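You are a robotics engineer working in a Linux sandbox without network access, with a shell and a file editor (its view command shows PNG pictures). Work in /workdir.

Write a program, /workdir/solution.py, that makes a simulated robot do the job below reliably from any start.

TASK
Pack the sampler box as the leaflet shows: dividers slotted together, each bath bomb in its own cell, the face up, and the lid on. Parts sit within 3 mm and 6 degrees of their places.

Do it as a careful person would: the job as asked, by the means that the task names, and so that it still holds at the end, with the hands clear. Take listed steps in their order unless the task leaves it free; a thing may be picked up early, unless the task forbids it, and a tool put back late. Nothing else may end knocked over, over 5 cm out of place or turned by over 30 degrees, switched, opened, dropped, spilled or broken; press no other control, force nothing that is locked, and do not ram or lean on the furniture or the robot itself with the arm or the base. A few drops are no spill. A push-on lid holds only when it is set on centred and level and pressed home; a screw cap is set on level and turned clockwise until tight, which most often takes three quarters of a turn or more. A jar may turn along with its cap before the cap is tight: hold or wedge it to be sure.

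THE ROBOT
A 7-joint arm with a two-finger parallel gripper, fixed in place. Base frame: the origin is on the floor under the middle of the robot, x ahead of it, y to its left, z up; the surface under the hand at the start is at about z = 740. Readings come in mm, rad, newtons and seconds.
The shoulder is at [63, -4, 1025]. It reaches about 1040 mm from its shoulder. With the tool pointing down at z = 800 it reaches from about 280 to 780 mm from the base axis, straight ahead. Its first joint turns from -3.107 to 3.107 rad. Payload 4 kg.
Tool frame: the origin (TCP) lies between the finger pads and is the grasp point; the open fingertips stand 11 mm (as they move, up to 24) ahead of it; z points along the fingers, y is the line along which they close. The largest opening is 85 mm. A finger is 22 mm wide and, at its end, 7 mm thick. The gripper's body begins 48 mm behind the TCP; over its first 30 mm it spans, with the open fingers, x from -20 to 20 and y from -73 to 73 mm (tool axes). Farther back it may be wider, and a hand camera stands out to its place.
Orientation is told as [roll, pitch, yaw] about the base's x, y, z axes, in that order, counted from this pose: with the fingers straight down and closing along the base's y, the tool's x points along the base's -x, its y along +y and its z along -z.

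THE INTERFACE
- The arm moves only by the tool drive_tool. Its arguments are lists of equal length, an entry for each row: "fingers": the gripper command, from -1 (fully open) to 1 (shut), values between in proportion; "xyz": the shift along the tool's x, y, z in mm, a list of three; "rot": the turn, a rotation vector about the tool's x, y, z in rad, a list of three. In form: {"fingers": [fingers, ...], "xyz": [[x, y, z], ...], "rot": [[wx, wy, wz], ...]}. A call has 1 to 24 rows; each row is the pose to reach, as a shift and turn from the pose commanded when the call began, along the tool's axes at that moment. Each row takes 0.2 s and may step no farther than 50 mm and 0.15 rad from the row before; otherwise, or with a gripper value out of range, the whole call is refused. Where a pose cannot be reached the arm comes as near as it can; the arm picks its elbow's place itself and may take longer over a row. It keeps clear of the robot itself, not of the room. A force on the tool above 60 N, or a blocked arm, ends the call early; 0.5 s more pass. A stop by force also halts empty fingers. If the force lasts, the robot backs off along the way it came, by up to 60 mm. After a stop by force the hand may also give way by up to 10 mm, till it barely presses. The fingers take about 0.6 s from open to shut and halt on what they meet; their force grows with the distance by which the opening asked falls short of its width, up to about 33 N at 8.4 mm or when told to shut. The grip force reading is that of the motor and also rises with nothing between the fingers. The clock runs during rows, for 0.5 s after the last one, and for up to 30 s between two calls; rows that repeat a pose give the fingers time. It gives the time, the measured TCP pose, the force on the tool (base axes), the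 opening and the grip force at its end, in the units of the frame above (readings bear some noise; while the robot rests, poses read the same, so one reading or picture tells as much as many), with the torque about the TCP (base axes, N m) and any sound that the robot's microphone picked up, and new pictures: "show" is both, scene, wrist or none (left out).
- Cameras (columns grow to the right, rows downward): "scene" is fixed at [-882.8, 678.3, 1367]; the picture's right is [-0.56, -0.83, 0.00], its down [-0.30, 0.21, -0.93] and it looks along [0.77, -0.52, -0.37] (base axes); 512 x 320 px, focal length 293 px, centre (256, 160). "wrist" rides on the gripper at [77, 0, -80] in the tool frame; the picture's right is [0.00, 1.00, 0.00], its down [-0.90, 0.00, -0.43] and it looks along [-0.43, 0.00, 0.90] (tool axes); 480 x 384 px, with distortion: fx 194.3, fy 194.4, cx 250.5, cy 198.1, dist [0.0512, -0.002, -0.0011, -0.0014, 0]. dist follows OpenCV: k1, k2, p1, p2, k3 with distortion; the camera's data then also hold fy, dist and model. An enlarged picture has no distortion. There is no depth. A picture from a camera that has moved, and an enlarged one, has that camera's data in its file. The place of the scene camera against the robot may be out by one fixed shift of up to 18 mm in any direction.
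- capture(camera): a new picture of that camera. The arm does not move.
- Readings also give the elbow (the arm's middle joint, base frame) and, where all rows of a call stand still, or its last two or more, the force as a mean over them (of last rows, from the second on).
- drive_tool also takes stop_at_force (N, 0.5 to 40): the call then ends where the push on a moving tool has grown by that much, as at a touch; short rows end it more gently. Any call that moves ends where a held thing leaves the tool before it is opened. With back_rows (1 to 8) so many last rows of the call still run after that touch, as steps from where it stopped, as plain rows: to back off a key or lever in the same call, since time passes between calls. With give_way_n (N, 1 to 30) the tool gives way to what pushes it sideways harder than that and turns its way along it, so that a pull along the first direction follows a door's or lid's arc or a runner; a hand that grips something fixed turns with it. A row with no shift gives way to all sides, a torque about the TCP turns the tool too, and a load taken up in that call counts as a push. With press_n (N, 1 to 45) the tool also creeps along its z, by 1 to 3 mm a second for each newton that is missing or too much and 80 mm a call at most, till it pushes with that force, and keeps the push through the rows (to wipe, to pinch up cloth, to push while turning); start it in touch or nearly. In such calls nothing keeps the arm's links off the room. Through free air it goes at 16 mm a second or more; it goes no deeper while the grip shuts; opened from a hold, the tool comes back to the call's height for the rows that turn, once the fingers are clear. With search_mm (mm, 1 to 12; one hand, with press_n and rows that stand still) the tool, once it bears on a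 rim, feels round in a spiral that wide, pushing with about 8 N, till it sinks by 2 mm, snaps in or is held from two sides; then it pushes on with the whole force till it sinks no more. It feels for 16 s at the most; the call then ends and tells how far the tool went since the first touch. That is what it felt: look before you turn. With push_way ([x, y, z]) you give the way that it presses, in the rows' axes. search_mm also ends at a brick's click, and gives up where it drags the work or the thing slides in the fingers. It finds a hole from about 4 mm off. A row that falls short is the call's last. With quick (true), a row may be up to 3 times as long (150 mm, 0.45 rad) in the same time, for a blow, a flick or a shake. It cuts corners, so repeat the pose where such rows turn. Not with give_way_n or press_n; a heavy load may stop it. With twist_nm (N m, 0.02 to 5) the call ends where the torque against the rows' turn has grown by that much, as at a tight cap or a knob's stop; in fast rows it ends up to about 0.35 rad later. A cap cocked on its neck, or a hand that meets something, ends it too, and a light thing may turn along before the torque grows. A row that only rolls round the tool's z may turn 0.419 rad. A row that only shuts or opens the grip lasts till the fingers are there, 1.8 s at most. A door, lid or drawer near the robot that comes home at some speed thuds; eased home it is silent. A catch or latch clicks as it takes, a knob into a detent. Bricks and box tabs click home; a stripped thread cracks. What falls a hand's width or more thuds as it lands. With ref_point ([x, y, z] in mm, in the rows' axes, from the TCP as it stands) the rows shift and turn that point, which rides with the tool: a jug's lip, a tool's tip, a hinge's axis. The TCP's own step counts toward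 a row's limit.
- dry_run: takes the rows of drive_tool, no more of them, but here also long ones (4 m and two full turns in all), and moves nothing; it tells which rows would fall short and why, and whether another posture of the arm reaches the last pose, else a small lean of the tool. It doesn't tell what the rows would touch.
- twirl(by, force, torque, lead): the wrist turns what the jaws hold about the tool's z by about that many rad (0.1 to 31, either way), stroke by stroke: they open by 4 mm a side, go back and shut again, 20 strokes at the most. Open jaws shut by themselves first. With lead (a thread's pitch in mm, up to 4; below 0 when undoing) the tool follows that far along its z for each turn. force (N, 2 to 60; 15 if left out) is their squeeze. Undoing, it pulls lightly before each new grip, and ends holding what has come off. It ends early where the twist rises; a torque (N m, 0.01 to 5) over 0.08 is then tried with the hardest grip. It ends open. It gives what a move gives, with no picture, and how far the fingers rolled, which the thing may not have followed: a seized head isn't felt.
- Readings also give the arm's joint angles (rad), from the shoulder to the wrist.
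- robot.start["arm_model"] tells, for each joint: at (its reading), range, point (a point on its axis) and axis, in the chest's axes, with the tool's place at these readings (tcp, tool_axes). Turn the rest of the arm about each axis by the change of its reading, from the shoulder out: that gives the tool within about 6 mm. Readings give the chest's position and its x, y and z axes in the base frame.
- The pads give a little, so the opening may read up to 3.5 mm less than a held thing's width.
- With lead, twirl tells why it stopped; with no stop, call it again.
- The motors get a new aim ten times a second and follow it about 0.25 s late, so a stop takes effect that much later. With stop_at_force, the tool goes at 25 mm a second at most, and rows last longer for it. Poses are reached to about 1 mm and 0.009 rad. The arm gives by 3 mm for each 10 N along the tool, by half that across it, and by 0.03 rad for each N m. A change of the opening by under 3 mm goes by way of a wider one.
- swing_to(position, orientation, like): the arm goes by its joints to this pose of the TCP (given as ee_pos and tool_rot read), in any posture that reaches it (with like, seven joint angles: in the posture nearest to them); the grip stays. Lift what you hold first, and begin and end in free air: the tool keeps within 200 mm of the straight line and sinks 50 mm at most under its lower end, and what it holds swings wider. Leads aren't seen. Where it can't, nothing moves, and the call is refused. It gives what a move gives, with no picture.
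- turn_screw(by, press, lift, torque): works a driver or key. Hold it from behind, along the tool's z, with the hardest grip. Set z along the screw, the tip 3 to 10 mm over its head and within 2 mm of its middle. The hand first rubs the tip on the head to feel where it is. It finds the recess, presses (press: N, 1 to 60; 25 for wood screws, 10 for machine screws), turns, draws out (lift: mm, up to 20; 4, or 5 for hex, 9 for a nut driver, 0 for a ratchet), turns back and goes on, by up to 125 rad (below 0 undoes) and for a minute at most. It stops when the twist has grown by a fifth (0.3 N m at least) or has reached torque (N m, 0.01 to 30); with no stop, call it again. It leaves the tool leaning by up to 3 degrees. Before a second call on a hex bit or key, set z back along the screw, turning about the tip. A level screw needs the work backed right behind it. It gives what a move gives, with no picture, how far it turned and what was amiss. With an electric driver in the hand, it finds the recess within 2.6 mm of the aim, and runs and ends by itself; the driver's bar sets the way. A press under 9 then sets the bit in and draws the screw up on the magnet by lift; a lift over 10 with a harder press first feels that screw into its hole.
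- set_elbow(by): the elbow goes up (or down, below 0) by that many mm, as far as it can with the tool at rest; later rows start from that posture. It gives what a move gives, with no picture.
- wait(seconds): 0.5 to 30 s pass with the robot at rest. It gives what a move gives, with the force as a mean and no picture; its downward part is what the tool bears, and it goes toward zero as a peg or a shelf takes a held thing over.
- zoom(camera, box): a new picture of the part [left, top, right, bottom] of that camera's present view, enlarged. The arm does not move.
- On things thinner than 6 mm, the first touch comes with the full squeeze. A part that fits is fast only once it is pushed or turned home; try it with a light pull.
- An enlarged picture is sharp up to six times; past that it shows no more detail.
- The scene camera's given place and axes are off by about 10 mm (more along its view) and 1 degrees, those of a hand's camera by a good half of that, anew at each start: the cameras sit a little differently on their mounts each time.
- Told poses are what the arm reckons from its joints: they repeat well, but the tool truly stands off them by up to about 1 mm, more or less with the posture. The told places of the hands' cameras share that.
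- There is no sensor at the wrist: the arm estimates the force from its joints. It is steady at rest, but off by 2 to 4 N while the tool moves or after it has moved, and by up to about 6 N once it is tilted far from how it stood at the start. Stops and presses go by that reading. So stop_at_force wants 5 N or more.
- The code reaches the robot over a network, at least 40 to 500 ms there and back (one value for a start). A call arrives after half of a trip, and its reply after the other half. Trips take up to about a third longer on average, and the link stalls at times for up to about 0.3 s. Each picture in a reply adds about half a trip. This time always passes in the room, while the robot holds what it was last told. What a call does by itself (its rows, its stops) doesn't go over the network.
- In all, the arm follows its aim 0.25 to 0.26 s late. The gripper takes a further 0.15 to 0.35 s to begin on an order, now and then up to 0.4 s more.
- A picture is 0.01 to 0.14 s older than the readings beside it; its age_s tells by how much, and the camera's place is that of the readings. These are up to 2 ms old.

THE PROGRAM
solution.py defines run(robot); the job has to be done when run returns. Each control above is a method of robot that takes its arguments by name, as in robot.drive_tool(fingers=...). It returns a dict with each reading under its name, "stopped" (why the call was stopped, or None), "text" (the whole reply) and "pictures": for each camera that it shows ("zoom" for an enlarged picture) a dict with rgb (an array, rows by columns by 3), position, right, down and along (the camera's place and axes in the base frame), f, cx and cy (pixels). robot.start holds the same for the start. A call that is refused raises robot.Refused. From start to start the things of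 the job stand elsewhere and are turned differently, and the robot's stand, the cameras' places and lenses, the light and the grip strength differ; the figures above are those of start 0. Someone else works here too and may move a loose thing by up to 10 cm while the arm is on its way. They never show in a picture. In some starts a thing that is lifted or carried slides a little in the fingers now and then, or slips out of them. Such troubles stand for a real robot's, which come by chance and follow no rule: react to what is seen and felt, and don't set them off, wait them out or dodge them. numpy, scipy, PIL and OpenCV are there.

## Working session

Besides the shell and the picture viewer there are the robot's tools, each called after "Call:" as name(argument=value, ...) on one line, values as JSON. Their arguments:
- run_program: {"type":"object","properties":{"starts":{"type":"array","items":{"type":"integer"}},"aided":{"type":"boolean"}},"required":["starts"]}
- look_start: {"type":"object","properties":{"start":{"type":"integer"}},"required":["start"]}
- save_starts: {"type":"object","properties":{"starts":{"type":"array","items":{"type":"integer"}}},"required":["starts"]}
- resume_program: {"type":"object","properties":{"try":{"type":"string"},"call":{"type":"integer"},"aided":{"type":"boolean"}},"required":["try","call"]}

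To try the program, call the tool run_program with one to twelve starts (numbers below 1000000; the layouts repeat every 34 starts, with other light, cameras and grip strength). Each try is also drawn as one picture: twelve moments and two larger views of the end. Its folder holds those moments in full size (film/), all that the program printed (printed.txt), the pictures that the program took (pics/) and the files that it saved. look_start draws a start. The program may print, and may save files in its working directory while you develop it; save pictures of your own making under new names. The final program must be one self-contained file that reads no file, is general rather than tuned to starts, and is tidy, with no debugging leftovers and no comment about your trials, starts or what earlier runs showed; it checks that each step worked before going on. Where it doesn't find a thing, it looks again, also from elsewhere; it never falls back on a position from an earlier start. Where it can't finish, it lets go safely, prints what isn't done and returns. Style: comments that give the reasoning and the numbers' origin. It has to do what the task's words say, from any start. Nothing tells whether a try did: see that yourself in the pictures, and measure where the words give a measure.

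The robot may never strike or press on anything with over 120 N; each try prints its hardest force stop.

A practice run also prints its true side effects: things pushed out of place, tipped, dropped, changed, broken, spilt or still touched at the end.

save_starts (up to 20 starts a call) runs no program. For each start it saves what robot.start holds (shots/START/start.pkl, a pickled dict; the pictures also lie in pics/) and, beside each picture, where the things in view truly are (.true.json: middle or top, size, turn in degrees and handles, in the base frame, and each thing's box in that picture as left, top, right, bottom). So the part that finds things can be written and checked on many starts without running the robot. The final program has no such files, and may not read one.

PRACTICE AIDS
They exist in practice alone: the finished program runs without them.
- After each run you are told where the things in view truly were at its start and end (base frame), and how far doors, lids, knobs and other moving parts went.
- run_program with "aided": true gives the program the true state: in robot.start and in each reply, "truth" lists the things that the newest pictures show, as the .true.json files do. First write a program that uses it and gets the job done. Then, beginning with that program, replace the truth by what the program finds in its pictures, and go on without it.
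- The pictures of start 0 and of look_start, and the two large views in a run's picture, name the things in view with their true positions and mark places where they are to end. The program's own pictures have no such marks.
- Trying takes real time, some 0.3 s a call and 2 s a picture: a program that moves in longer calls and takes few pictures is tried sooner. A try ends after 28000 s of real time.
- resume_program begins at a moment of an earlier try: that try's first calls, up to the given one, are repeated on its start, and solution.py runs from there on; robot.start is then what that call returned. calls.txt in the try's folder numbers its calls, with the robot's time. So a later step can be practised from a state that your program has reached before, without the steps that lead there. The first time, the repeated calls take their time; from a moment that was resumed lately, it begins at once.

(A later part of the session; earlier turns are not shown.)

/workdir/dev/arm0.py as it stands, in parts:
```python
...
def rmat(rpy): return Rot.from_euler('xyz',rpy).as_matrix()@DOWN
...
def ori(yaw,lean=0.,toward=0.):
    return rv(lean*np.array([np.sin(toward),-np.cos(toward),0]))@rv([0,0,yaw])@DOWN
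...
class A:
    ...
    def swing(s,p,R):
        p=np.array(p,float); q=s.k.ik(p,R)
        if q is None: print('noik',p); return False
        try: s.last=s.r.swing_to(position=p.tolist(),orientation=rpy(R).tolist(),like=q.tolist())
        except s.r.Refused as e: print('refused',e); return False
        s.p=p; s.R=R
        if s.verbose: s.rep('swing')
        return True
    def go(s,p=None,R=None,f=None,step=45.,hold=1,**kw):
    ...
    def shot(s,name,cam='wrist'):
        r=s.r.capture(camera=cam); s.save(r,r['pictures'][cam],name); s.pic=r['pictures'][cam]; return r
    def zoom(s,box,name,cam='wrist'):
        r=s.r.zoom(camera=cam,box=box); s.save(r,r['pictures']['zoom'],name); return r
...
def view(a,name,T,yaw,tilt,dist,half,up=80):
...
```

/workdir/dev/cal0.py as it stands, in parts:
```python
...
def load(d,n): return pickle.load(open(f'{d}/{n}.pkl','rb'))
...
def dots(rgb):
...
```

View /workdir/pics/m.png

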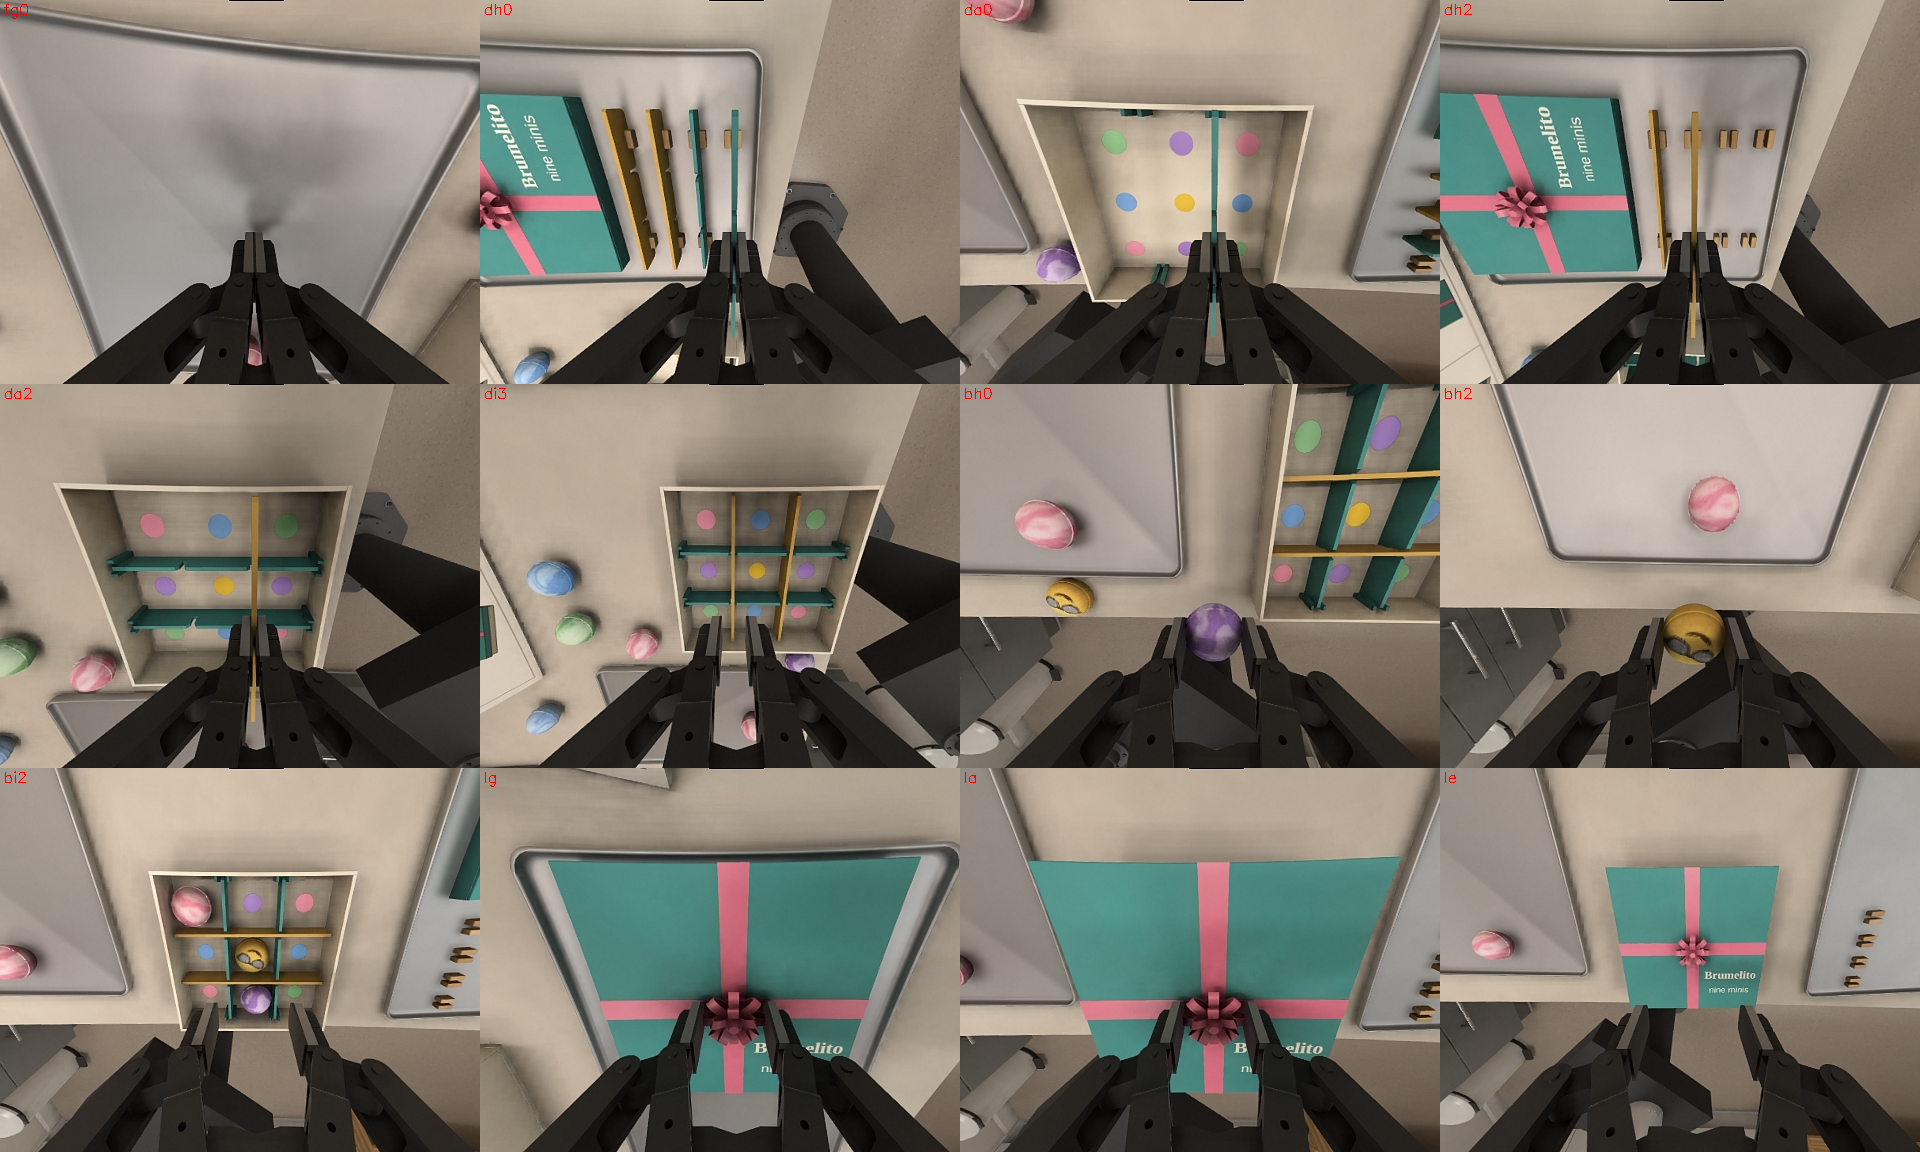

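```bash
cd /workdir; grep -n capture runs/009_start5/calls.txt | sed -n 15,19p; cat dev/arm0.py > solution.py; cat >> solution.py <<'EOF'
def G(g): return 1-g/42.5
def run(robot):
    a=A(robot); a.f=G(16)
    off=np.array([.3,.7,.3])
    ya=np.radians(46); u=np.array([np.cos(ya),np.sin(ya),0]); v=np.array([-u[1],u[0],0]); B=np.array([438.7,228.8,0.])
    for yaw,cell in((226,(0,0)),(181,(0,0)),(226,(1,1))):
        R=ori(np.radians(yaw)); t=B+off+(u*cell[0]+v*cell[1])*56.7
        a.swing(t+[0,0,900],R)
        for depth in((3,10,18,25) if cell==(0,0) else (-10,-3,5)):
            a.go(t+[0,0,772+22-depth],f=G(25),hold=3)
            r=a.go(f=G(44),hold=5); print('yaw',yaw,cell,'depth',depth,r['finger_gap'],r['grip_force'],r['force'])
            a.go(f=G(25),hold=3)
        a.go(t+[0,0,900])
    R=ori(np.radians(226)); b=np.array([470,404,758.])
    a.swing(b+[0,0,120],R)
    def where():
        r=robot.capture(camera='wrist'); t=min([t for t in r['truth'] if t['name']=='mini bath bomb'],key=lambda t:np.linalg.norm(np.array(t['centre'])-b))
        return np.array(t['centre']),t['tilt']
    for up,drop,rel in [(-3,13,[48]),(-3,13,[48]),(-3,27,[41]),(-3,27,[41]),(-3,13,[41]),(-3,13,[41]),(-3,27,[36.5,40]),(-3,27,[36.5,40]),(2,0,[44]),(4,0,[44]),(6,0,[44]),(8,0,[44]),(10,0,[44])]:
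        p=b+off+[0,0,22+up]
        a.go(p+[0,0,30],f=G(52),hold=2); a.go(p,step=15)
        r=a.go(f=G(31-max(up,0)*.6),hold=5); g=r['finger_gap'],r['grip_force']
        r=a.go(p+[0,0,50],step=25); r=a.go(p+[0,0,drop],step=25,hold=2); g2=r['finger_gap'],r['grip_force']
        for x in rel: r=a.go(f=G(x),hold=5)
        a.go(p+[0,0,90],hold=1); n,tilt=where(); print(up,drop,rel,g,g2,'moved',((n-b)@u).round(1),((n-b)@v).round(1),n[2],tilt); b=n
    a.go(f=G(38),hold=4); a.zoom([190,200,310,296],'fing')
EOF
```

```text
70:70 119.8 s capture
73:73 123.8 s capture
77:77 131.3 s capture
80:80 137.5 s capture
84:84 144.5 s capture
```

```bash
cd /workdir; sed -n 70,82p runs/009_start5/calls.txt
```

```text
70 119.8 s capture
71 122.3 s drive_tool
72 123.6 s drive_tool
73 123.8 s capture
74 127.8 s drive_tool
75 129.8 s drive_tool
76 131.1 s drive_tool
77 131.3 s capture
78 135.9 s swing_to
79 137.3 s drive_tool
80 137.5 s capture
81 140.1 s drive_tool
82 142.4 s drive_tool
```

Call:
resume_program(try="009_start5", call=79, aided=true)

```text
start 5: the program ran to its end; ended at 374 s after 148 calls; force stops 0; side effects: none; picture: runs/010_start5/film.png
truly, at the start (base frame, mm): sampler box middle [438.0, 228.0, 763.0], turned 46.0 degrees; card divider middle [614.0, -31.0, 758.0], turned -40.0 degrees; card divider middle [635.0, -6.0, 758.0], turned -40.0 degrees; card divider middle [656.0, 19.0, 758.0], turned -40.0 degrees; card divider middle [677.0, 45.0, 758.0], turned -40.0 degrees; mini bath bomb middle [470.0, 404.0, 758.0], turned 98.0 degrees; mini bath bomb middle [486.0, 631.0, 758.0], turned -14.0 degrees; mini bath bomb middle [541.0, 440.0, 758.0], turned 144.0 degrees; mini bath bomb middle [301.0, 272.0, 758.0],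 turned 143.0 degrees; mini face bath bomb middle [179.0, 365.0, 751.0], turned -13.0 degrees; mini bath bomb middle [165.0, 641.0, 758.0], turned 24.0 degrees; mini bath bomb middle [80.0, 590.0, 758.0], turned -113.0 degrees; mini bath bomb middle [591.0, 395.0, 758.0], turned 52.0 degrees; mini bath bomb middle [243.0, 409.0, 762.0], turned 144.0 degrees; sampler lid middle [755.0, 140.0, 765.0], turned -40.0 degrees; divider pan middle [707.0, 82.0, 747.0], turned -40.0 degrees
truly, at the end (base frame, mm): sampler box middle [438.0, 234.0, 763.0], turned 46.0 degrees; card divider middle [458.0, 213.0, 758.0], turned 46.0 degrees; card divider middle [418.0, 255.0, 758.0], turned 46.0 degrees; card divider middle [418.0, 214.0, 758.0], turned -46.0 degrees; card divider middle [458.0, 254.0, 758.0], turned -46.0 degrees; mini bath bomb middle [463.0, 447.0, 757.0], turned -77.0 degrees; mini bath bomb middle [486.0, 631.0, 758.0], turned -14.0 degrees; mini bath bomb middle [541.0, 440.0, 758.0], turned 144.0 degrees; mini bath bomb middle [301.0, 272.0, 758.0], turned 143.0 degrees; mini face bath bomb middle [179.0, 365.0, 751.0], turned -13.0 degrees; mini bath bomb middle [165.0, 641.0, 758.0], turned 24.0 degrees; mini bath bomb middle [80.0, 590.0, 758.0], turned -113.0 degrees; mini bath bomb middle [591.0, 395.0, 758.0], turned 52.0 degrees; mini bath bomb middle [243.0, 409.0, 762.0], turned 144.0 degrees; sampler lid middle [756.0, 140.0, 765.0], turned -40.0 degrees; bath bomb pan middle [296.0, 487.0, 745.0], turned -45.0 degrees
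yaw 226 (0, 0) depth 3 43.5 0.0 [-1.8, -1.9, -0.9]
yaw 226 (0, 0) depth 10 45.4 0.0 [-1.4, -0.9, 0.5]
yaw 226 (0, 0) depth 18 45.4 0.0 [-2.7, -1.9, -1.3]
yaw 226 (0, 0) depth 25 44.2 0.0 [0.1, -1.7, 1.0]
yaw 181 (0, 0) depth 3 43.5 0.0 [-2.5, -2.4, -0.2]
yaw 181 (0, 0) depth 10 44.5 0.0 [-1.8, -2.2, 1.6]
yaw 181 (0, 0) depth 18 44.2 0.0 [-4.4, -1.2, 1.4]
yaw 181 (0, 0) depth 25 41.6 0.0 [-3.2, -1.1, 0.7]
yaw 226 (1, 1) depth -10 44.5 0.1 [-1.6, -2.9, 2.4]
yaw 226 (1, 1) depth -3 44.5 0.1 [-3.6, -1.5, 1.5]
yaw 226 (1, 1) depth 5 44.5 0.1 [-2.5, -1.7, 1.4]
-3 13 [48] (38.7, 25.5) (38.7, 25.4) moved 0.1 4.2 758.0 0
-3 13 [48] (38.7, 24.9) (38.7, 22.0) moved -1.2 11.3 759.0 39
-3 27 [41] (37.1, 21.5) (37.1, 21.9) moved -0.8 -7.8 758.0 0
-3 27 [41] (38.1, 21.7) (38.1, 22.1) moved 1.3 -4.3 758.0 0
-3 13 [41] (38.4, 22.2) (38.4, 22.2) moved 0.7 -0.7 758.0 0
-3 13 [41] (38.1, 22.6) (38.1, 21.6) moved 1.4 -0.0 758.0 0
-3 27 [36.5, 40] (38.1, 21.8) (38.1, 22.1) moved 1.3 -5.7 758.0 0
-3 27 [36.5, 40] (38.4, 21.9) (38.4, 21.7) moved 24.6 32.1 757.0 116
2 0 [44] (36.8, 21.7) (36.8, 21.7) moved 0.0 1.4 757.0 116
4 0 [44] (36.5, 21.7) (36.5, 22.0) moved 0.0 1.4 757.0 116
6 0 [44] (34.9, 24.0) (34.9, 24.2) moved 0.0 1.4 757.0 116
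8 0 [44] (33.6, 22.2) (33.6, 21.7) moved -0.7 0.7 757.0 116
10 0 [44] (31.7, 21.3) (31.7, 21.5) moved -0.7 0.7 757.0 116
```

```bash
cd /workdir; python3 -c "
import json,pickle,math,cv2,numpy as np
ims=[]
for s in range(34):
    t=json.load(open(f'/workdir/shots/{s}/pics/000_scene.true.json'))['things']+json.load(open(f'/workdir/shots/{s}/pics/000_wrist.true.json'))['things']
    o={}
    for x in t:
        if 'centre' in x: o.setdefault(x['name'],set()).add((tuple(int(v) for v in x['centre']),x.get('yaw',0),x.get('tilt',0)))
    f=lambda n:[(int(math.hypot(c[0]-60,c[1])),int(y)) for c,y,_ in o.get(n,[])]
    bs=f('mini bath bomb')+f('mini face bath bomb')
    print(s,'box',f('sampler box'),'lid',f('sampler lid'),'div',max(f('card divider') or [0]),'leaf',f('sampler leaflet'),'bombs',len(bs),min(bs)[0],sorted(b[0] for b in bs)[-2:],'face',f('mini face bath bomb'),'tilt',max(x[2] for v in o.values() for x in v),'z761' if any(x[0][2]==761 for x in o['mini bath bomb']) else '')
    p=pickle.load(open(f'shots/{s}/start.pkl','rb'))['pictures']['scene']
    c=np.array([c for c,_,_ in o['sampler box']][0])+[60,150,60]-p['position']; x=p['cx']+p['f']*(c@p['right'])/(c@p['along']); y=p['cy']+p['f']*(c@p['down'])/(c@p['along'])
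    k=p['f']/(c@p['along'])
    M=np.array([[k*4.2,0,x-130*k*4.2],[0,k*4.2,y-85*k*4.2]])
    i=cv2.warpAffine(p['rgb'][:,:,::-1],M,(260,170),flags=cv2.WARP_INVERSE_MAP|cv2.INTER_CUBIC); cv2.putText(i,str(s),(3,14),0,.5,(0,0,255),2); ims.append(i)
ims.append(ims[0]*0)
cv2.imwrite('pics/m.png',np.vstack([np.hstack(ims[i:i+7]) for i in range(0,35,7)]))
"
```

```text
0 box [(500, -1)] lid [(689, -46)] div (595, -46) leaf [] bombs 9 315 [564, 729] face [(729, -132)] tilt 0 
1 box [(529, 112)] lid [(765, -45)] div (673, -45) leaf [] bombs 9 352 [686, 739] face [(638, -17)] tilt 0 
2 box [(607, 140)] lid [(727, -47)] div (629, -47) leaf [] bombs 7 394 [618, 768] face [(563, -104)] tilt 0 
3 box [(502, -70)] lid [(628, -50)] div (520, -50) leaf [] bombs 9 338 [646, 653] face [(653, 57)] tilt 0 
4 box [(711, -121)] lid [(810, -42)] div (711, -42) leaf [] bombs 9 442 [713, 856] face [(713, -161)] tilt 0 
5 box [(441, 46)] lid [(708, -40)] div (618, -40) leaf [] bombs 9 363 [661, 761] face [(383, -13)] tilt 0 
6 box [(544, -48)] lid [(751, -44)] div (659, -44) leaf [] bombs 8 371 [658, 686] face [(658, 139)] tilt 0 
7 box [(648, -170)] lid [(773, -46)] div (672, -46) leaf [] bombs 9 386 [684, 736] face [(457, 71)] tilt 0 
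8 box [(603, -37)] lid [(726, -47)] div (619, -47) leaf [] bombs 9 414 [704, 827] face [(704, -131)] tilt 0 
9 box [(516, 45)] lid [(768, -59)] div (651, -59) leaf [(838, 44)] bombs 6 465 [670, 760] face [(632, -124)] tilt 0 z761
10 box [(692, 70)] lid [(814, -45)] div (714, -45) leaf [] bombs 9 495 [705, 817] face [(817, -37)] tilt 2 
11 box [(660, 58)] lid [(794, -45)] div (688, -45) leaf [] bombs 9 452 [823, 861] face [(696, 63)] tilt 0 
12 box [(626, 75)] lid [(740, -46)] div (634, -46) leaf [] bombs 9 420 [666, 844] face [(844, -102)] tilt 0 
13 box [(623, -45)] lid [(826, -43)] div (737, -43) leaf [] bombs 9 414 [679, 745] face [(555, 140)] tilt 0 
14 box [(590, 127)] lid [(756, -44)] div (654, -44) leaf [] bombs 9 415 [666, 815] face [(642, 121)] tilt 5 
15 box [(555, 45)] lid [(769, -42)] div (685, -42) leaf [] bombs 9 367 [624, 758] face [(758, 22)] tilt 8 
16 box [(690, -40)] lid [(845, -45)] div (746, -45) leaf [] bombs 9 503 [680, 780] face [(536, 148)] tilt 9 
17 box [(674, -52)] lid [(824, -47)] div (714, -47) leaf [] bombs 9 510 [801, 932] face [(510, -55)] tilt 0 
18 box [(432, -6)] lid [(656, -47)] div (556, -47) leaf [] bombs 9 380 [609, 621] face [(621, 170)] tilt 0 
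19 box [(435, -50)] lid [(724, -42)] div (627, -42) leaf [] bombs 8 373 [625, 647] face [] tilt 0 z761
20 box [(678, -138)] lid [(845, -45)] div (755, -45) leaf [] bombs 8 374 [608, 614] face [(507, -58)] tilt 0 
21 box [(623, -130)] lid [(766, -45)] div (677, -45) leaf [] bombs 9 382 [697, 727] face [(727, -69)] tilt 0 
22 box [(553, 101)] lid [(707, -45)] div (606, -45) leaf [] bombs 9 365 [649, 760] face [(504, -144)] tilt 1 
23 box [(550, -137)] lid [(681, -49)] div (583, -49) leaf [] bombs 9 389 [631, 691] face [(408, -151)] tilt 0 
24 box [(581, -59)] lid [(778, -46)] div (619, -46) leaf [] bombs 9 426 [633, 703] face [(633, 33)] tilt 67 
25 box [(665, 126)] lid [(770, -44)] div (671, -44) leaf [] bombs 9 411 [686, 840] face [(595, -40)] tilt 10 
26 box [(677, -23)] lid [(834, -45)] div (743, -45) leaf [] bombs 9 396 [663, 724] face [(531, 151)] tilt 5 
27 box [(631, 134)] lid [(777, -46)] div (687, -46) leaf [] bombs 8 328 [663, 710] face [(484, -159)] tilt 0 
28 box [(529, 114)] lid [(735, -45)] div (638, -45) leaf [] bombs 9 474 [682, 727] face [(727, 27)] tilt 2 
29 box [(625, 121)] lid [(777, -45)] div (677, -45) leaf [] bombs 8 447 [605, 632] face [(518, -144)] tilt 0 
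30 box [(654, -134)] lid [(811, -44)] div (718, -44) leaf [] bombs 9 403 [648, 684] face [(577, -83)] tilt 0 
31 box [(581, 31)] lid [(756, -44)] div (675, -44) leaf [] bombs 8 291 [559, 678] face [(559, 47)] tilt 0 
32 box [(640, -40)] lid [(791, -45)] div (695, -45) leaf [] bombs 9 417 [635, 832] face [(580, -152)] tilt 0 
33 box [(664, 131)] lid [(845, -45)] div (746, -45) leaf [] bombs 9 510 [784, 822] face [(671, -151)] tilt 0 
```

View /workdir/pics/m.png

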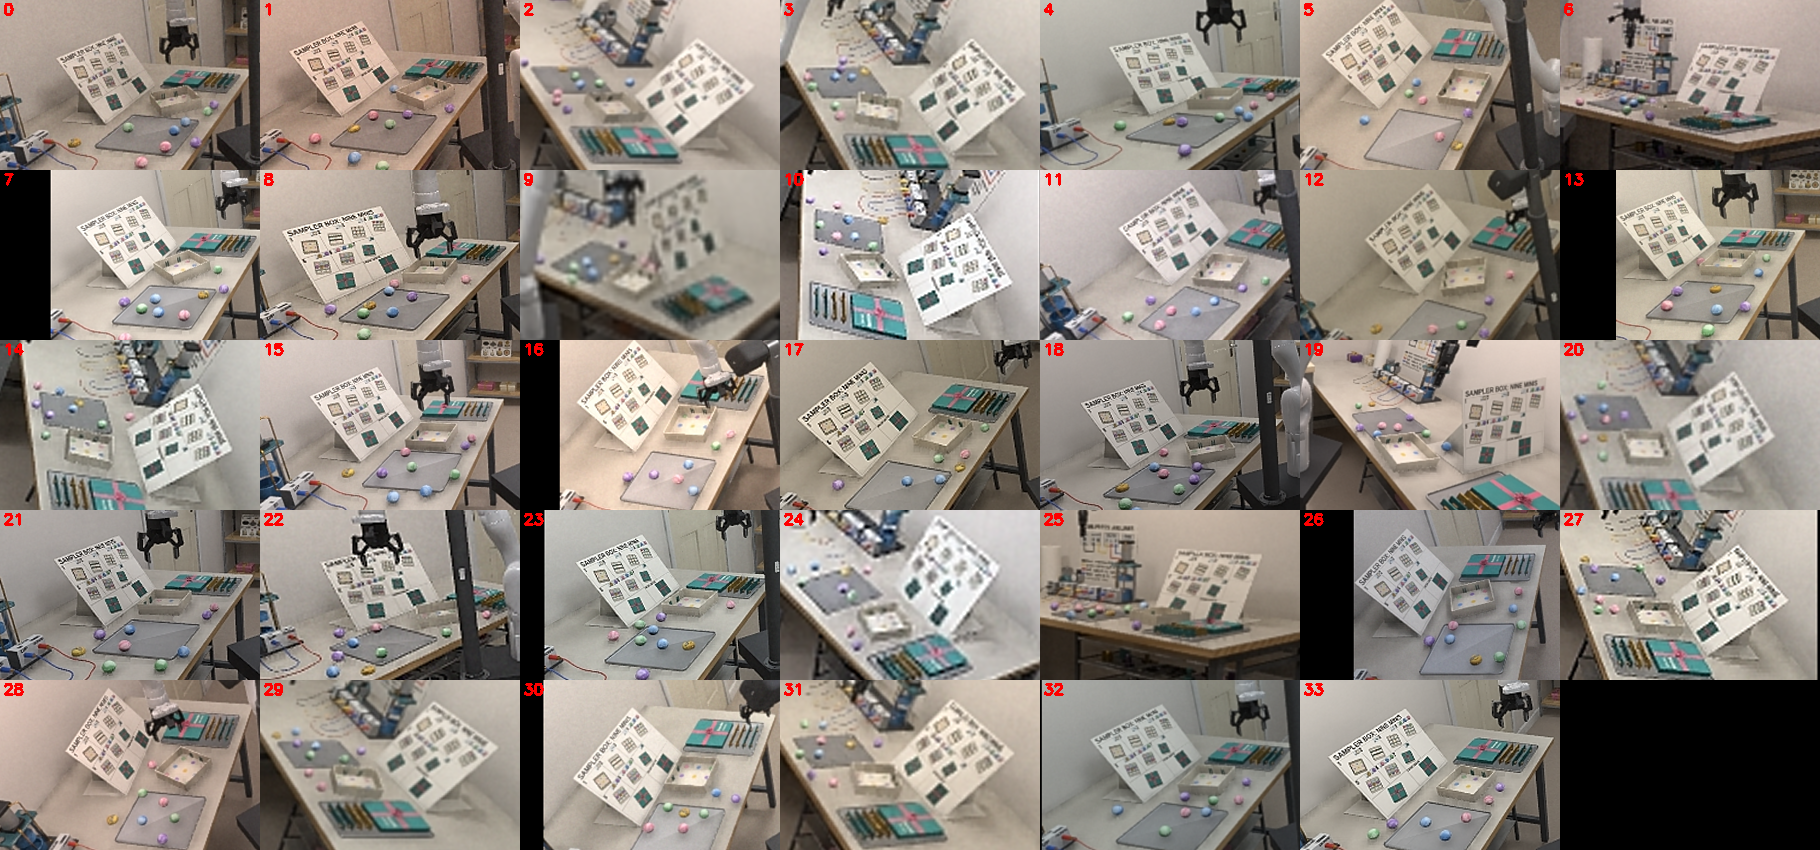

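```bash
cd /workdir; cat > dev/leaf0.py <<'EOF'
import sys; sys.path.insert(0,'/workdir/dev')
from arm0 import *
def load(d,n): return pickle.load(open(f'{d}/{n}.pkl','rb'))
def projn(pic,P):
    Q=P-pic['position']; z=Q@pic['along']; x=Q@pic['right']/z; y=Q@pic['down']/z
    if 'dist' in pic:
        r2=x*x+y*y; k=1+pic['dist'][0]*r2+pic['dist'][1]*r2*r2; x=x*k; y=y*k
    return np.stack([pic['cx']+pic['f']*x-.5,pic['cy']+pic['f']*y-.5],-1)
def frame(c,yaw):
    e=np.array([np.cos(np.radians(yaw)),np.sin(np.radians(yaw)),0]); n=np.array([-e[1],e[0],0]); return np.r_[c,740],e,n
ims=[]
pic=load('runs/005_start0','leaf')['pic']; c,e,n=frame([688,464],-43); z=np.array([0,0,1.])
up=(n*186+z*262); L=np.linalg.norm(up); up/=L; foot=c-n*96.5+z*3
xs=np.arange(-230,230,1.); ys=np.arange(345,-39,-1.)
uv=projn(pic,foot+xs[None,:,None]*e+ys[:,None,None]*up).astype(np.float32)
im=cv2.remap(pic['rgb'],uv[...,0],uv[...,1],cv2.INTER_CUBIC)[:,:,::-1].copy()
for k in range(-200,201,50):
    for j in range(0,350,50): cv2.circle(im,(k+230,345-j),2,(0,0,255),-1)
ims.append(im)
for d,nm,c,yaw in(('runs/006_start9','s1',[712,527],44),('runs/006_start9','s2',[712,527],44),('runs/006_start9','s0',[712,527],44)):
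    pic=load(d,nm)['pic']; im=pic['rgb'][:,:,::-1].copy(); c,e,n=frame(c,yaw)
    def line(a,b,col):
        P=np.linspace(a,b,20); P=c+P[:,:1]*e+P[:,1:2]*n+P[:,2:]*z; cv2.polylines(im,[(projn(pic,P)*16).astype(np.int32)],False,col,1,cv2.LINE_AA,4)
    for s in(-210,210): line([s,-96,3],[s,90,265],(0,0,255)); line([s,-96,3],[s,96,3],(0,255,0))
    line([-210,90,265],[210,90,265],(0,0,255)); line([-210,96,3],[210,96,3],(0,255,0))
    for s in(-126,126): line([s,96,3],[s,30,180],(255,0,0)); line([s,-96,3],[s,96,3],(255,0,0))
    ims.append(im)
cv2.imwrite('pics/m.png',cv2.resize(np.hstack([ims[0],ims[1][:,150:400],ims[2][:,280:],ims[3][:,:250]]),None,fx=1.7,fy=1.7,interpolation=cv2.INTER_CUBIC))
import glob
for r in ['006_start5','006_start9','006_start17','006_start19','009_start5']:
    out=[]
    for f in sorted(glob.glob(f'runs/{r}/pics/*wrist.png'))[:12]:
        i=cv2.imread(f)[:,:,::-1].astype(float).reshape(-1,3); g=i[:,1]; k=(g>np.percentile(g,70))&(g<250); m=np.median(np.log((i[k]+1)/(g[k,None]+1)),0); out.append((int(np.median(g[k])),round(float(m[0]),2),round(float(m[2]),2)))
    print(r,out)
EOF
python3 dev/leaf0.py
```

```text
006_start5 [(183, 0.08, -0.11), (182, 0.07, -0.1), (182, 0.07, -0.1), (178, 0.09, -0.11)]
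006_start9 [(174, 0.01, -0.05), (177, 0.01, -0.05), (193, 0.0, -0.05), (190, 0.01, -0.05)]
006_start17 [(154, 0.04, -0.1), (154, 0.02, -0.09), (166, 0.03, -0.09), (189, 0.03, -0.09)]
006_start19 [(177, 0.04, -0.05), (161, 0.04, -0.05), (174, 0.04, -0.06), (192, 0.04, -0.06)]
009_start5 [(183, 0.08, -0.11), (181, 0.06, -0.04), (175, 0.06, -0.05), (175, 0.06, -0.05), (171, 0.06, -0.05), (170, 0.06, -0.04), (178, 0.07, -0.1), (178, 0.09, -0.12), (177, 0.09, -0.12), (163, 0.07, -0.1), (173, 0.09, -0.12), (178, 0.09, -0.11)]
```

View /workdir/pics/m.png

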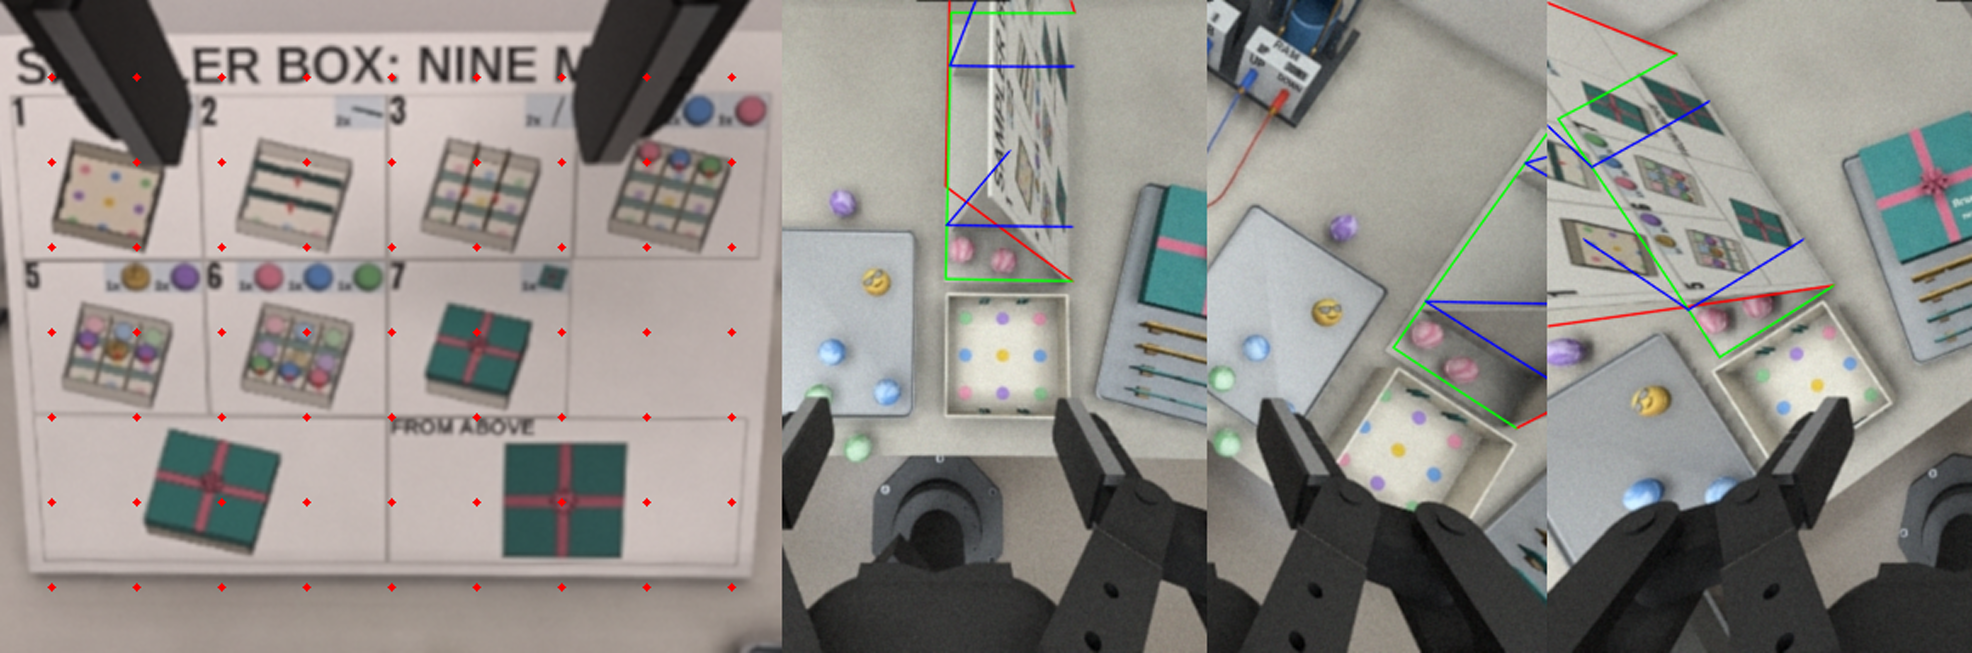

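```bash
cd /workdir; cat > dev/leaf1.py <<'EOF'
import sys; sys.path.insert(0,'/workdir/dev')
from arm0 import *
def load(d,n): return pickle.load(open(f'{d}/{n}.pkl','rb'))
def projn(pic,P):
    Q=P-pic['position']; z=Q@pic['along']; x=Q@pic['right']/z; y=Q@pic['down']/z
    if 'dist' in pic:
        r2=x*x+y*y; k=1+pic['dist'][0]*r2+pic['dist'][1]*r2*r2; x=x*k; y=y*k
    return np.stack([pic['cx']+pic['f']*x-.5,pic['cy']+pic['f']*y-.5],-1)
def frame(c,yaw):
    e=np.array([np.cos(np.radians(yaw)),np.sin(np.radians(yaw)),0]); n=np.array([-e[1],e[0],0]); return np.r_[c,740],e,n
ims=[]; z=np.array([0,0,1.])
for d,nm,c,yaw in(('runs/005_start0','leaf',[688,464],-43),('runs/006_start5','s1',[741,477],-48),('runs/006_start9','s0',[712,527],44)):
    pic=load(d,nm)['pic']; c,e,n=frame(c,yaw)
    up=(n*np.sin(.49)+z*np.cos(.49)); foot=c-n*96.5+z*3
    xs=np.arange(-230,230,1.); ys=np.arange(300,-20,-1.)
    uv=projn(pic,foot+xs[None,:,None]*e+ys[:,None,None]*up).astype(np.float32)
    im=cv2.remap(pic['rgb'],uv[...,0],uv[...,1],cv2.INTER_CUBIC)[:,:,::-1].copy()
    for k in range(-200,201,50):
        for j in range(0,350,50): cv2.circle(im,(k+230,300-j),2,(0,0,255),-1)
    ims.append(im)
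top=np.hstack(ims); ims=[]
def hand(gap):
    tip=np.interp(gap,[20,42,60,85],[24,22.3,18.8,11]); S=[]
    for s in(-1,1):
        S+=[[x,s*(gap/2+3.5),tip-zz,3.5] for x in(-7.5,7.5) for zz in(3.5,14,25)]
        S+=[[0,s*(gap/2+10),tip-40,14],[0,s*(gap/2+20),tip-55,15],[0,s*53,-65,20],[0,s*25,-68,22],[0,s*48,-88,18],[62,s*25,-155,24]]
    S+=[[0,0,zz,46] for zz in(-105,-140,-180,-220,-260,-300)]+[[82,0,-92,28],[55,0,-105,20],[-50,0,-118,24]]
    return np.array(S,float)
for nm,yaw in(('h0',165),('h1',255)):
    pic=load('runs/008_start5',nm)['pic']; R=ori(np.radians(yaw)); S=hand(85); P=np.array([200,400,950])+S[:,:3]@R.T
    im=cv2.resize(pic['rgb'][:,:,::-1],None,fx=2.3,fy=2.3,interpolation=cv2.INTER_CUBIC); uv=projn(pic,P); sh=np.array([253.,217.5])-(uv[[0,3,12,15]]).mean(0) if nm=='h0' else sh
    for q,s,p in zip((uv+sh)*2.3,S,P): cv2.circle(im,tuple(int(v) for v in q),int(s[3]*2.3*pic['f']/((p-pic['position'])@pic['along'])),(0,0,255),1)
    ims.append(im[:600,220:910])
cv2.imwrite('pics/m.png',np.vstack([top,np.hstack(ims)]))
for r in ['006_start5','006_start9','006_start17','006_start19']:
    v=load('runs/'+r,'s1'); pic=v['pic']; i=pic['rgb'].astype(float)+8; L=np.log(i[...,[0,2]]/i[...,1:2]); g=i[...,1]; ref=np.median(L[g>np.percentile(g,60)],0); L=L-ref
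    out=[]
    for t in v['last']['truth']:
        if 'bomb' in t['name'] and 'pan' not in t['name']:
            x,y=projn(pic,np.array(t['centre'])).round().astype(int)
            if y<215: m=np.median(L[y-4:y+5,x-4:x+5].reshape(-1,2),0); out.append((int(np.degrees(np.arctan2(m[1],m[0]))),round(float(np.hypot(*m)),2)))
    print(r,ref.round(2),sorted(out))
for nm,pts in(('d1',dict(tealtop=(240,243),goldtop=(240,171),goldside=(240,107),lid=(120,15),lidside=(120,42),ribbon=(242,15),pan=(240,140),block=(128,163))),('c0',{}),('l2',dict(leafteal=(55,40)))):
    i=load('runs/008_start5',nm)['pic']['rgb'].astype(float)+8; L=np.log(i[...,[0,2]]/i[...,1:2])-[.07,-.1]
    for k,(x,y) in pts.items(): m=L[y,x]; print(k,i[y,x]-8,int(np.degrees(np.arctan2(m[1],m[0]))),round(float(np.hypot(*m)),2))
    if not pts:
        from cal0 import dots
        print([(int(np.degrees(np.arctan2(*L[int(y),int(x)][::-1]))),round(float(np.hypot(*L[int(y),int(x)])),2)) for x,y,_ in dots((i-8).astype(np.uint8))], L[192,200])
EOF
python3 dev/leaf1.py
```

```text
006_start5 [ 0.08 -0.11] [(-150, 0.16), (30, 0.22), (67, 0.41), (129, 0.23), (131, 0.22)]
006_start9 [ 0.01 -0.05] [(-77, 0.34), (27, 0.28), (27, 0.28), (74, 0.28), (132, 0.31)]
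006_start17 [ 0.03 -0.09] [(-149, 0.23), (-148, 0.24), (-76, 0.33), (29, 0.26), (30, 0.24), (71, 0.42), (74, 0.3), (131, 0.24), (132, 0.31)]
006_start19 [ 0.04 -0.06] [(-153, 0.17), (-77, 0.43), (36, 0.21), (71, 0.43), (131, 0.37)]
tealtop [ 88. 154. 146.] 175 0.6
goldtop [230. 179.  91.] -72 0.56
goldside [82. 63. 30.] -72 0.55
lid [ 92. 161. 151.] 176 0.6
lidside [29. 52. 48.] 176 0.55
ribbon [251. 138. 156.] 23 0.55
pan [199. 185. 175.] 89 0.05
block [150. 117.  85.] -49 0.26
[(-140, 0.44), (136, 0.48), (67, 0.51), (-81, 1.01), (25, 0.44), (24, 0.46), (71, 0.28), (67, 0.51), (134, 0.47), (-143, 0.39), (176, 0.47)] [ 0.019895   -0.02648415]
leafteal [45. 79. 71.] 179 0.57
```

View /workdir/pics/m.png

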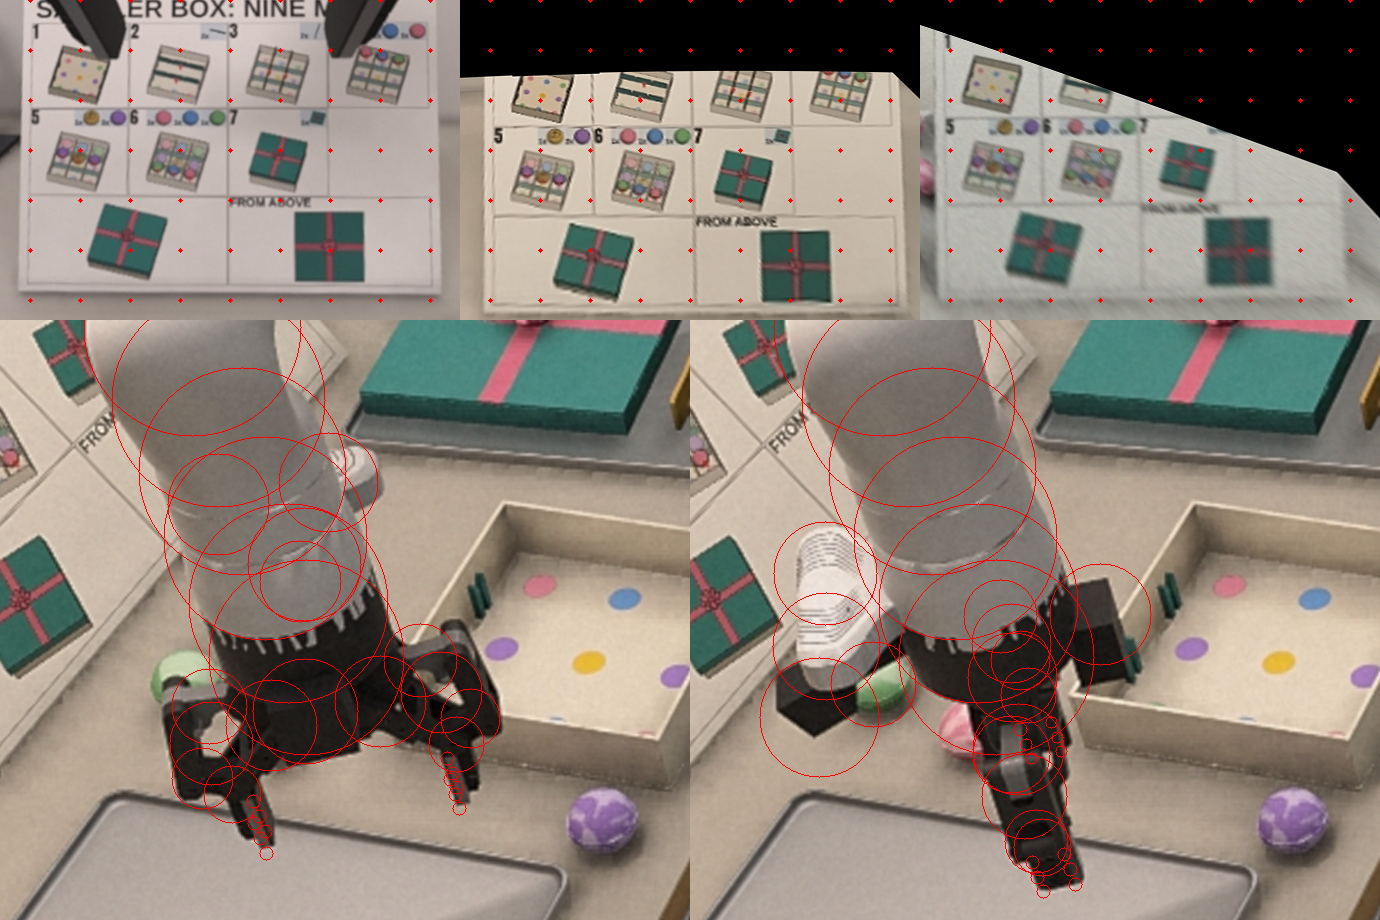

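```bash
cd /workdir
cat dev/arm0.py > solution.py; cat >> solution.py <<'EOF'
def G(g): return 1-g/42.5
def run(robot):
    a=A(robot); a.f=G(16); Z=np.array([0,0,1.])
    off=np.array([.3,.7,.3])
    ya=np.radians(46); u=np.array([np.cos(ya),np.sin(ya),0]); v=np.array([-u[1],u[0],0]); B=np.array([438.7,228.8,0.])
    def where(name,b):
        r=robot.zoom(camera='wrist',box=[150,100,350,260]); t=min([t for t in r['truth'] if t['name']==name],key=lambda t:np.linalg.norm(np.array(t['centre'])-b))
        return np.array(t['centre']),t['tilt'],t['yaw']
    def O(yaw,pitch): return rmat([0,np.radians(pitch),np.radians(yaw)])
    def mv(name,b,t,yaw,pitch,up,sq,rel,yaw2=None):
        R=O(yaw,pitch); back=-R[:,2]; p=b+off+back*(22.6+up)
        a.swing(p+Z*80,R); a.go(p+back*30,f=G(52),hold=2); a.go(p,step=10)
        r=a.go(f=G(sq),hold=5); g=r['finger_gap'],r['grip_force']
        a.go(p+Z*70,step=25); R=O(yaw if yaw2 is None else yaw2,pitch); back=-R[:,2]; p=t+off+back*(22.6+up)
        a.go(p+Z*66,R,step=35); r=a.go(p+Z*30,hold=1); g2=r['finger_gap']
        r=a.go(p-Z*1.5,step=3,stop_at_force=7); dz=(r['ee_pos']-p).round(1)
        r=a.go(f=G(g2+rel),hold=4); a.go(a.p+back*30,step=8); a.go(a.p+back*50)
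        n,tilt,yw=where(name,t); print('>>',name,pitch,up,g,g2,'dz',dz,'off',(n-t).round(1),tilt,yw); return n
    F='mini face bath bomb'; b=np.array([179,365,751.])
    b=mv(F,b,np.array([300,480,755.]),226,0,1.5,30,4)
    b=mv(F,b,np.array([330,510,755.]),226,0,3.5,29,4)
    b=mv(F,b,np.array([350,530,755.]),226,22,3.5,29,4)
    b=mv(F,b,B+Z*755,226,0,2.5,29,3)
    b=mv(F,b,np.array([350,530,755.]),226,0,2.5,29,4) if 0 else b
    N='mini bath bomb'
    mv(N,np.array([486,631,758.]),B+Z*762+u*56.7,226,40,5.5,27,4)
    mv(N,np.array([470,404,758.]),B+Z*762+u*56.7+v*56.7,226,0,5.5,27,4)
    mv(N,np.array([541,440,758.]),B+Z*762-u*56.7+v*56.7,226,22,5.5,27,4,136)
    a.go(a.p+Z*40); view(a,'side',[165,641,758],150,75,170,32); a.go(a.p+Z*60)
    # lid, leaned
    R=O(185,27); back=-R[:,2]; L=np.array([755.6,140,766.])+off; p=L+Z*7+back*22.3
    a.swing(p+Z*100,R); a.go(p+back*40,f=G(60),hold=2); a.go(p,step=6,stop_at_force=8)
    r=a.go(f=1,hold=5); print('>> lid grip',r['finger_gap'],r['grip_force'],r['force'],r['ee_pos']-p)
    a.go(p+Z*70,step=10); a.shot('lh'); print('>>',where('sampler lid',L))
    R=O(181,27); back=-R[:,2]
    for e in ([2.5,0],[0,1.6],[0,0]):
        p=B+off+Z*(790+7)+back*22.3+u*e[0]+v*e[1]
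        a.go(p+Z*40,R,step=30,hold=2); print('>> over',where('sampler lid',B),where('sampler box',B))
        r=a.go(p-Z*3,step=3,stop_at_force=8); print('>> lid',e,(r['ee_pos']-p).round(1),r['force'],r['torque'],where('sampler lid',B),where('sampler box',B))
    r=a.go(p-Z*9,step=1,stop_at_force=25); print('>> press',(r['ee_pos']-p).round(1),r['force'],[k for k in r if 'sound' in k or 'hear' in k])
    r=a.go(p+Z*8,step=2); print('>> pull',(r['ee_pos']-p).round(1),r['force'],where('sampler lid',B),where('sampler box',B))
    a.go(p,step=2); a.go(f=G(60),hold=4); a.go(a.p+Z*120)
    a.go([600,-100,900],O(200,0)); r=a.go([330,520,900],O(140,0)); print('>> q',r['joint angles'],r['clock']); r=robot.set_elbow(by=60); print('>> q',r['joint angles'],r['clock'],r['ee_pos'],r['text'][-200:])
EOF
```

```text
(no output)
```

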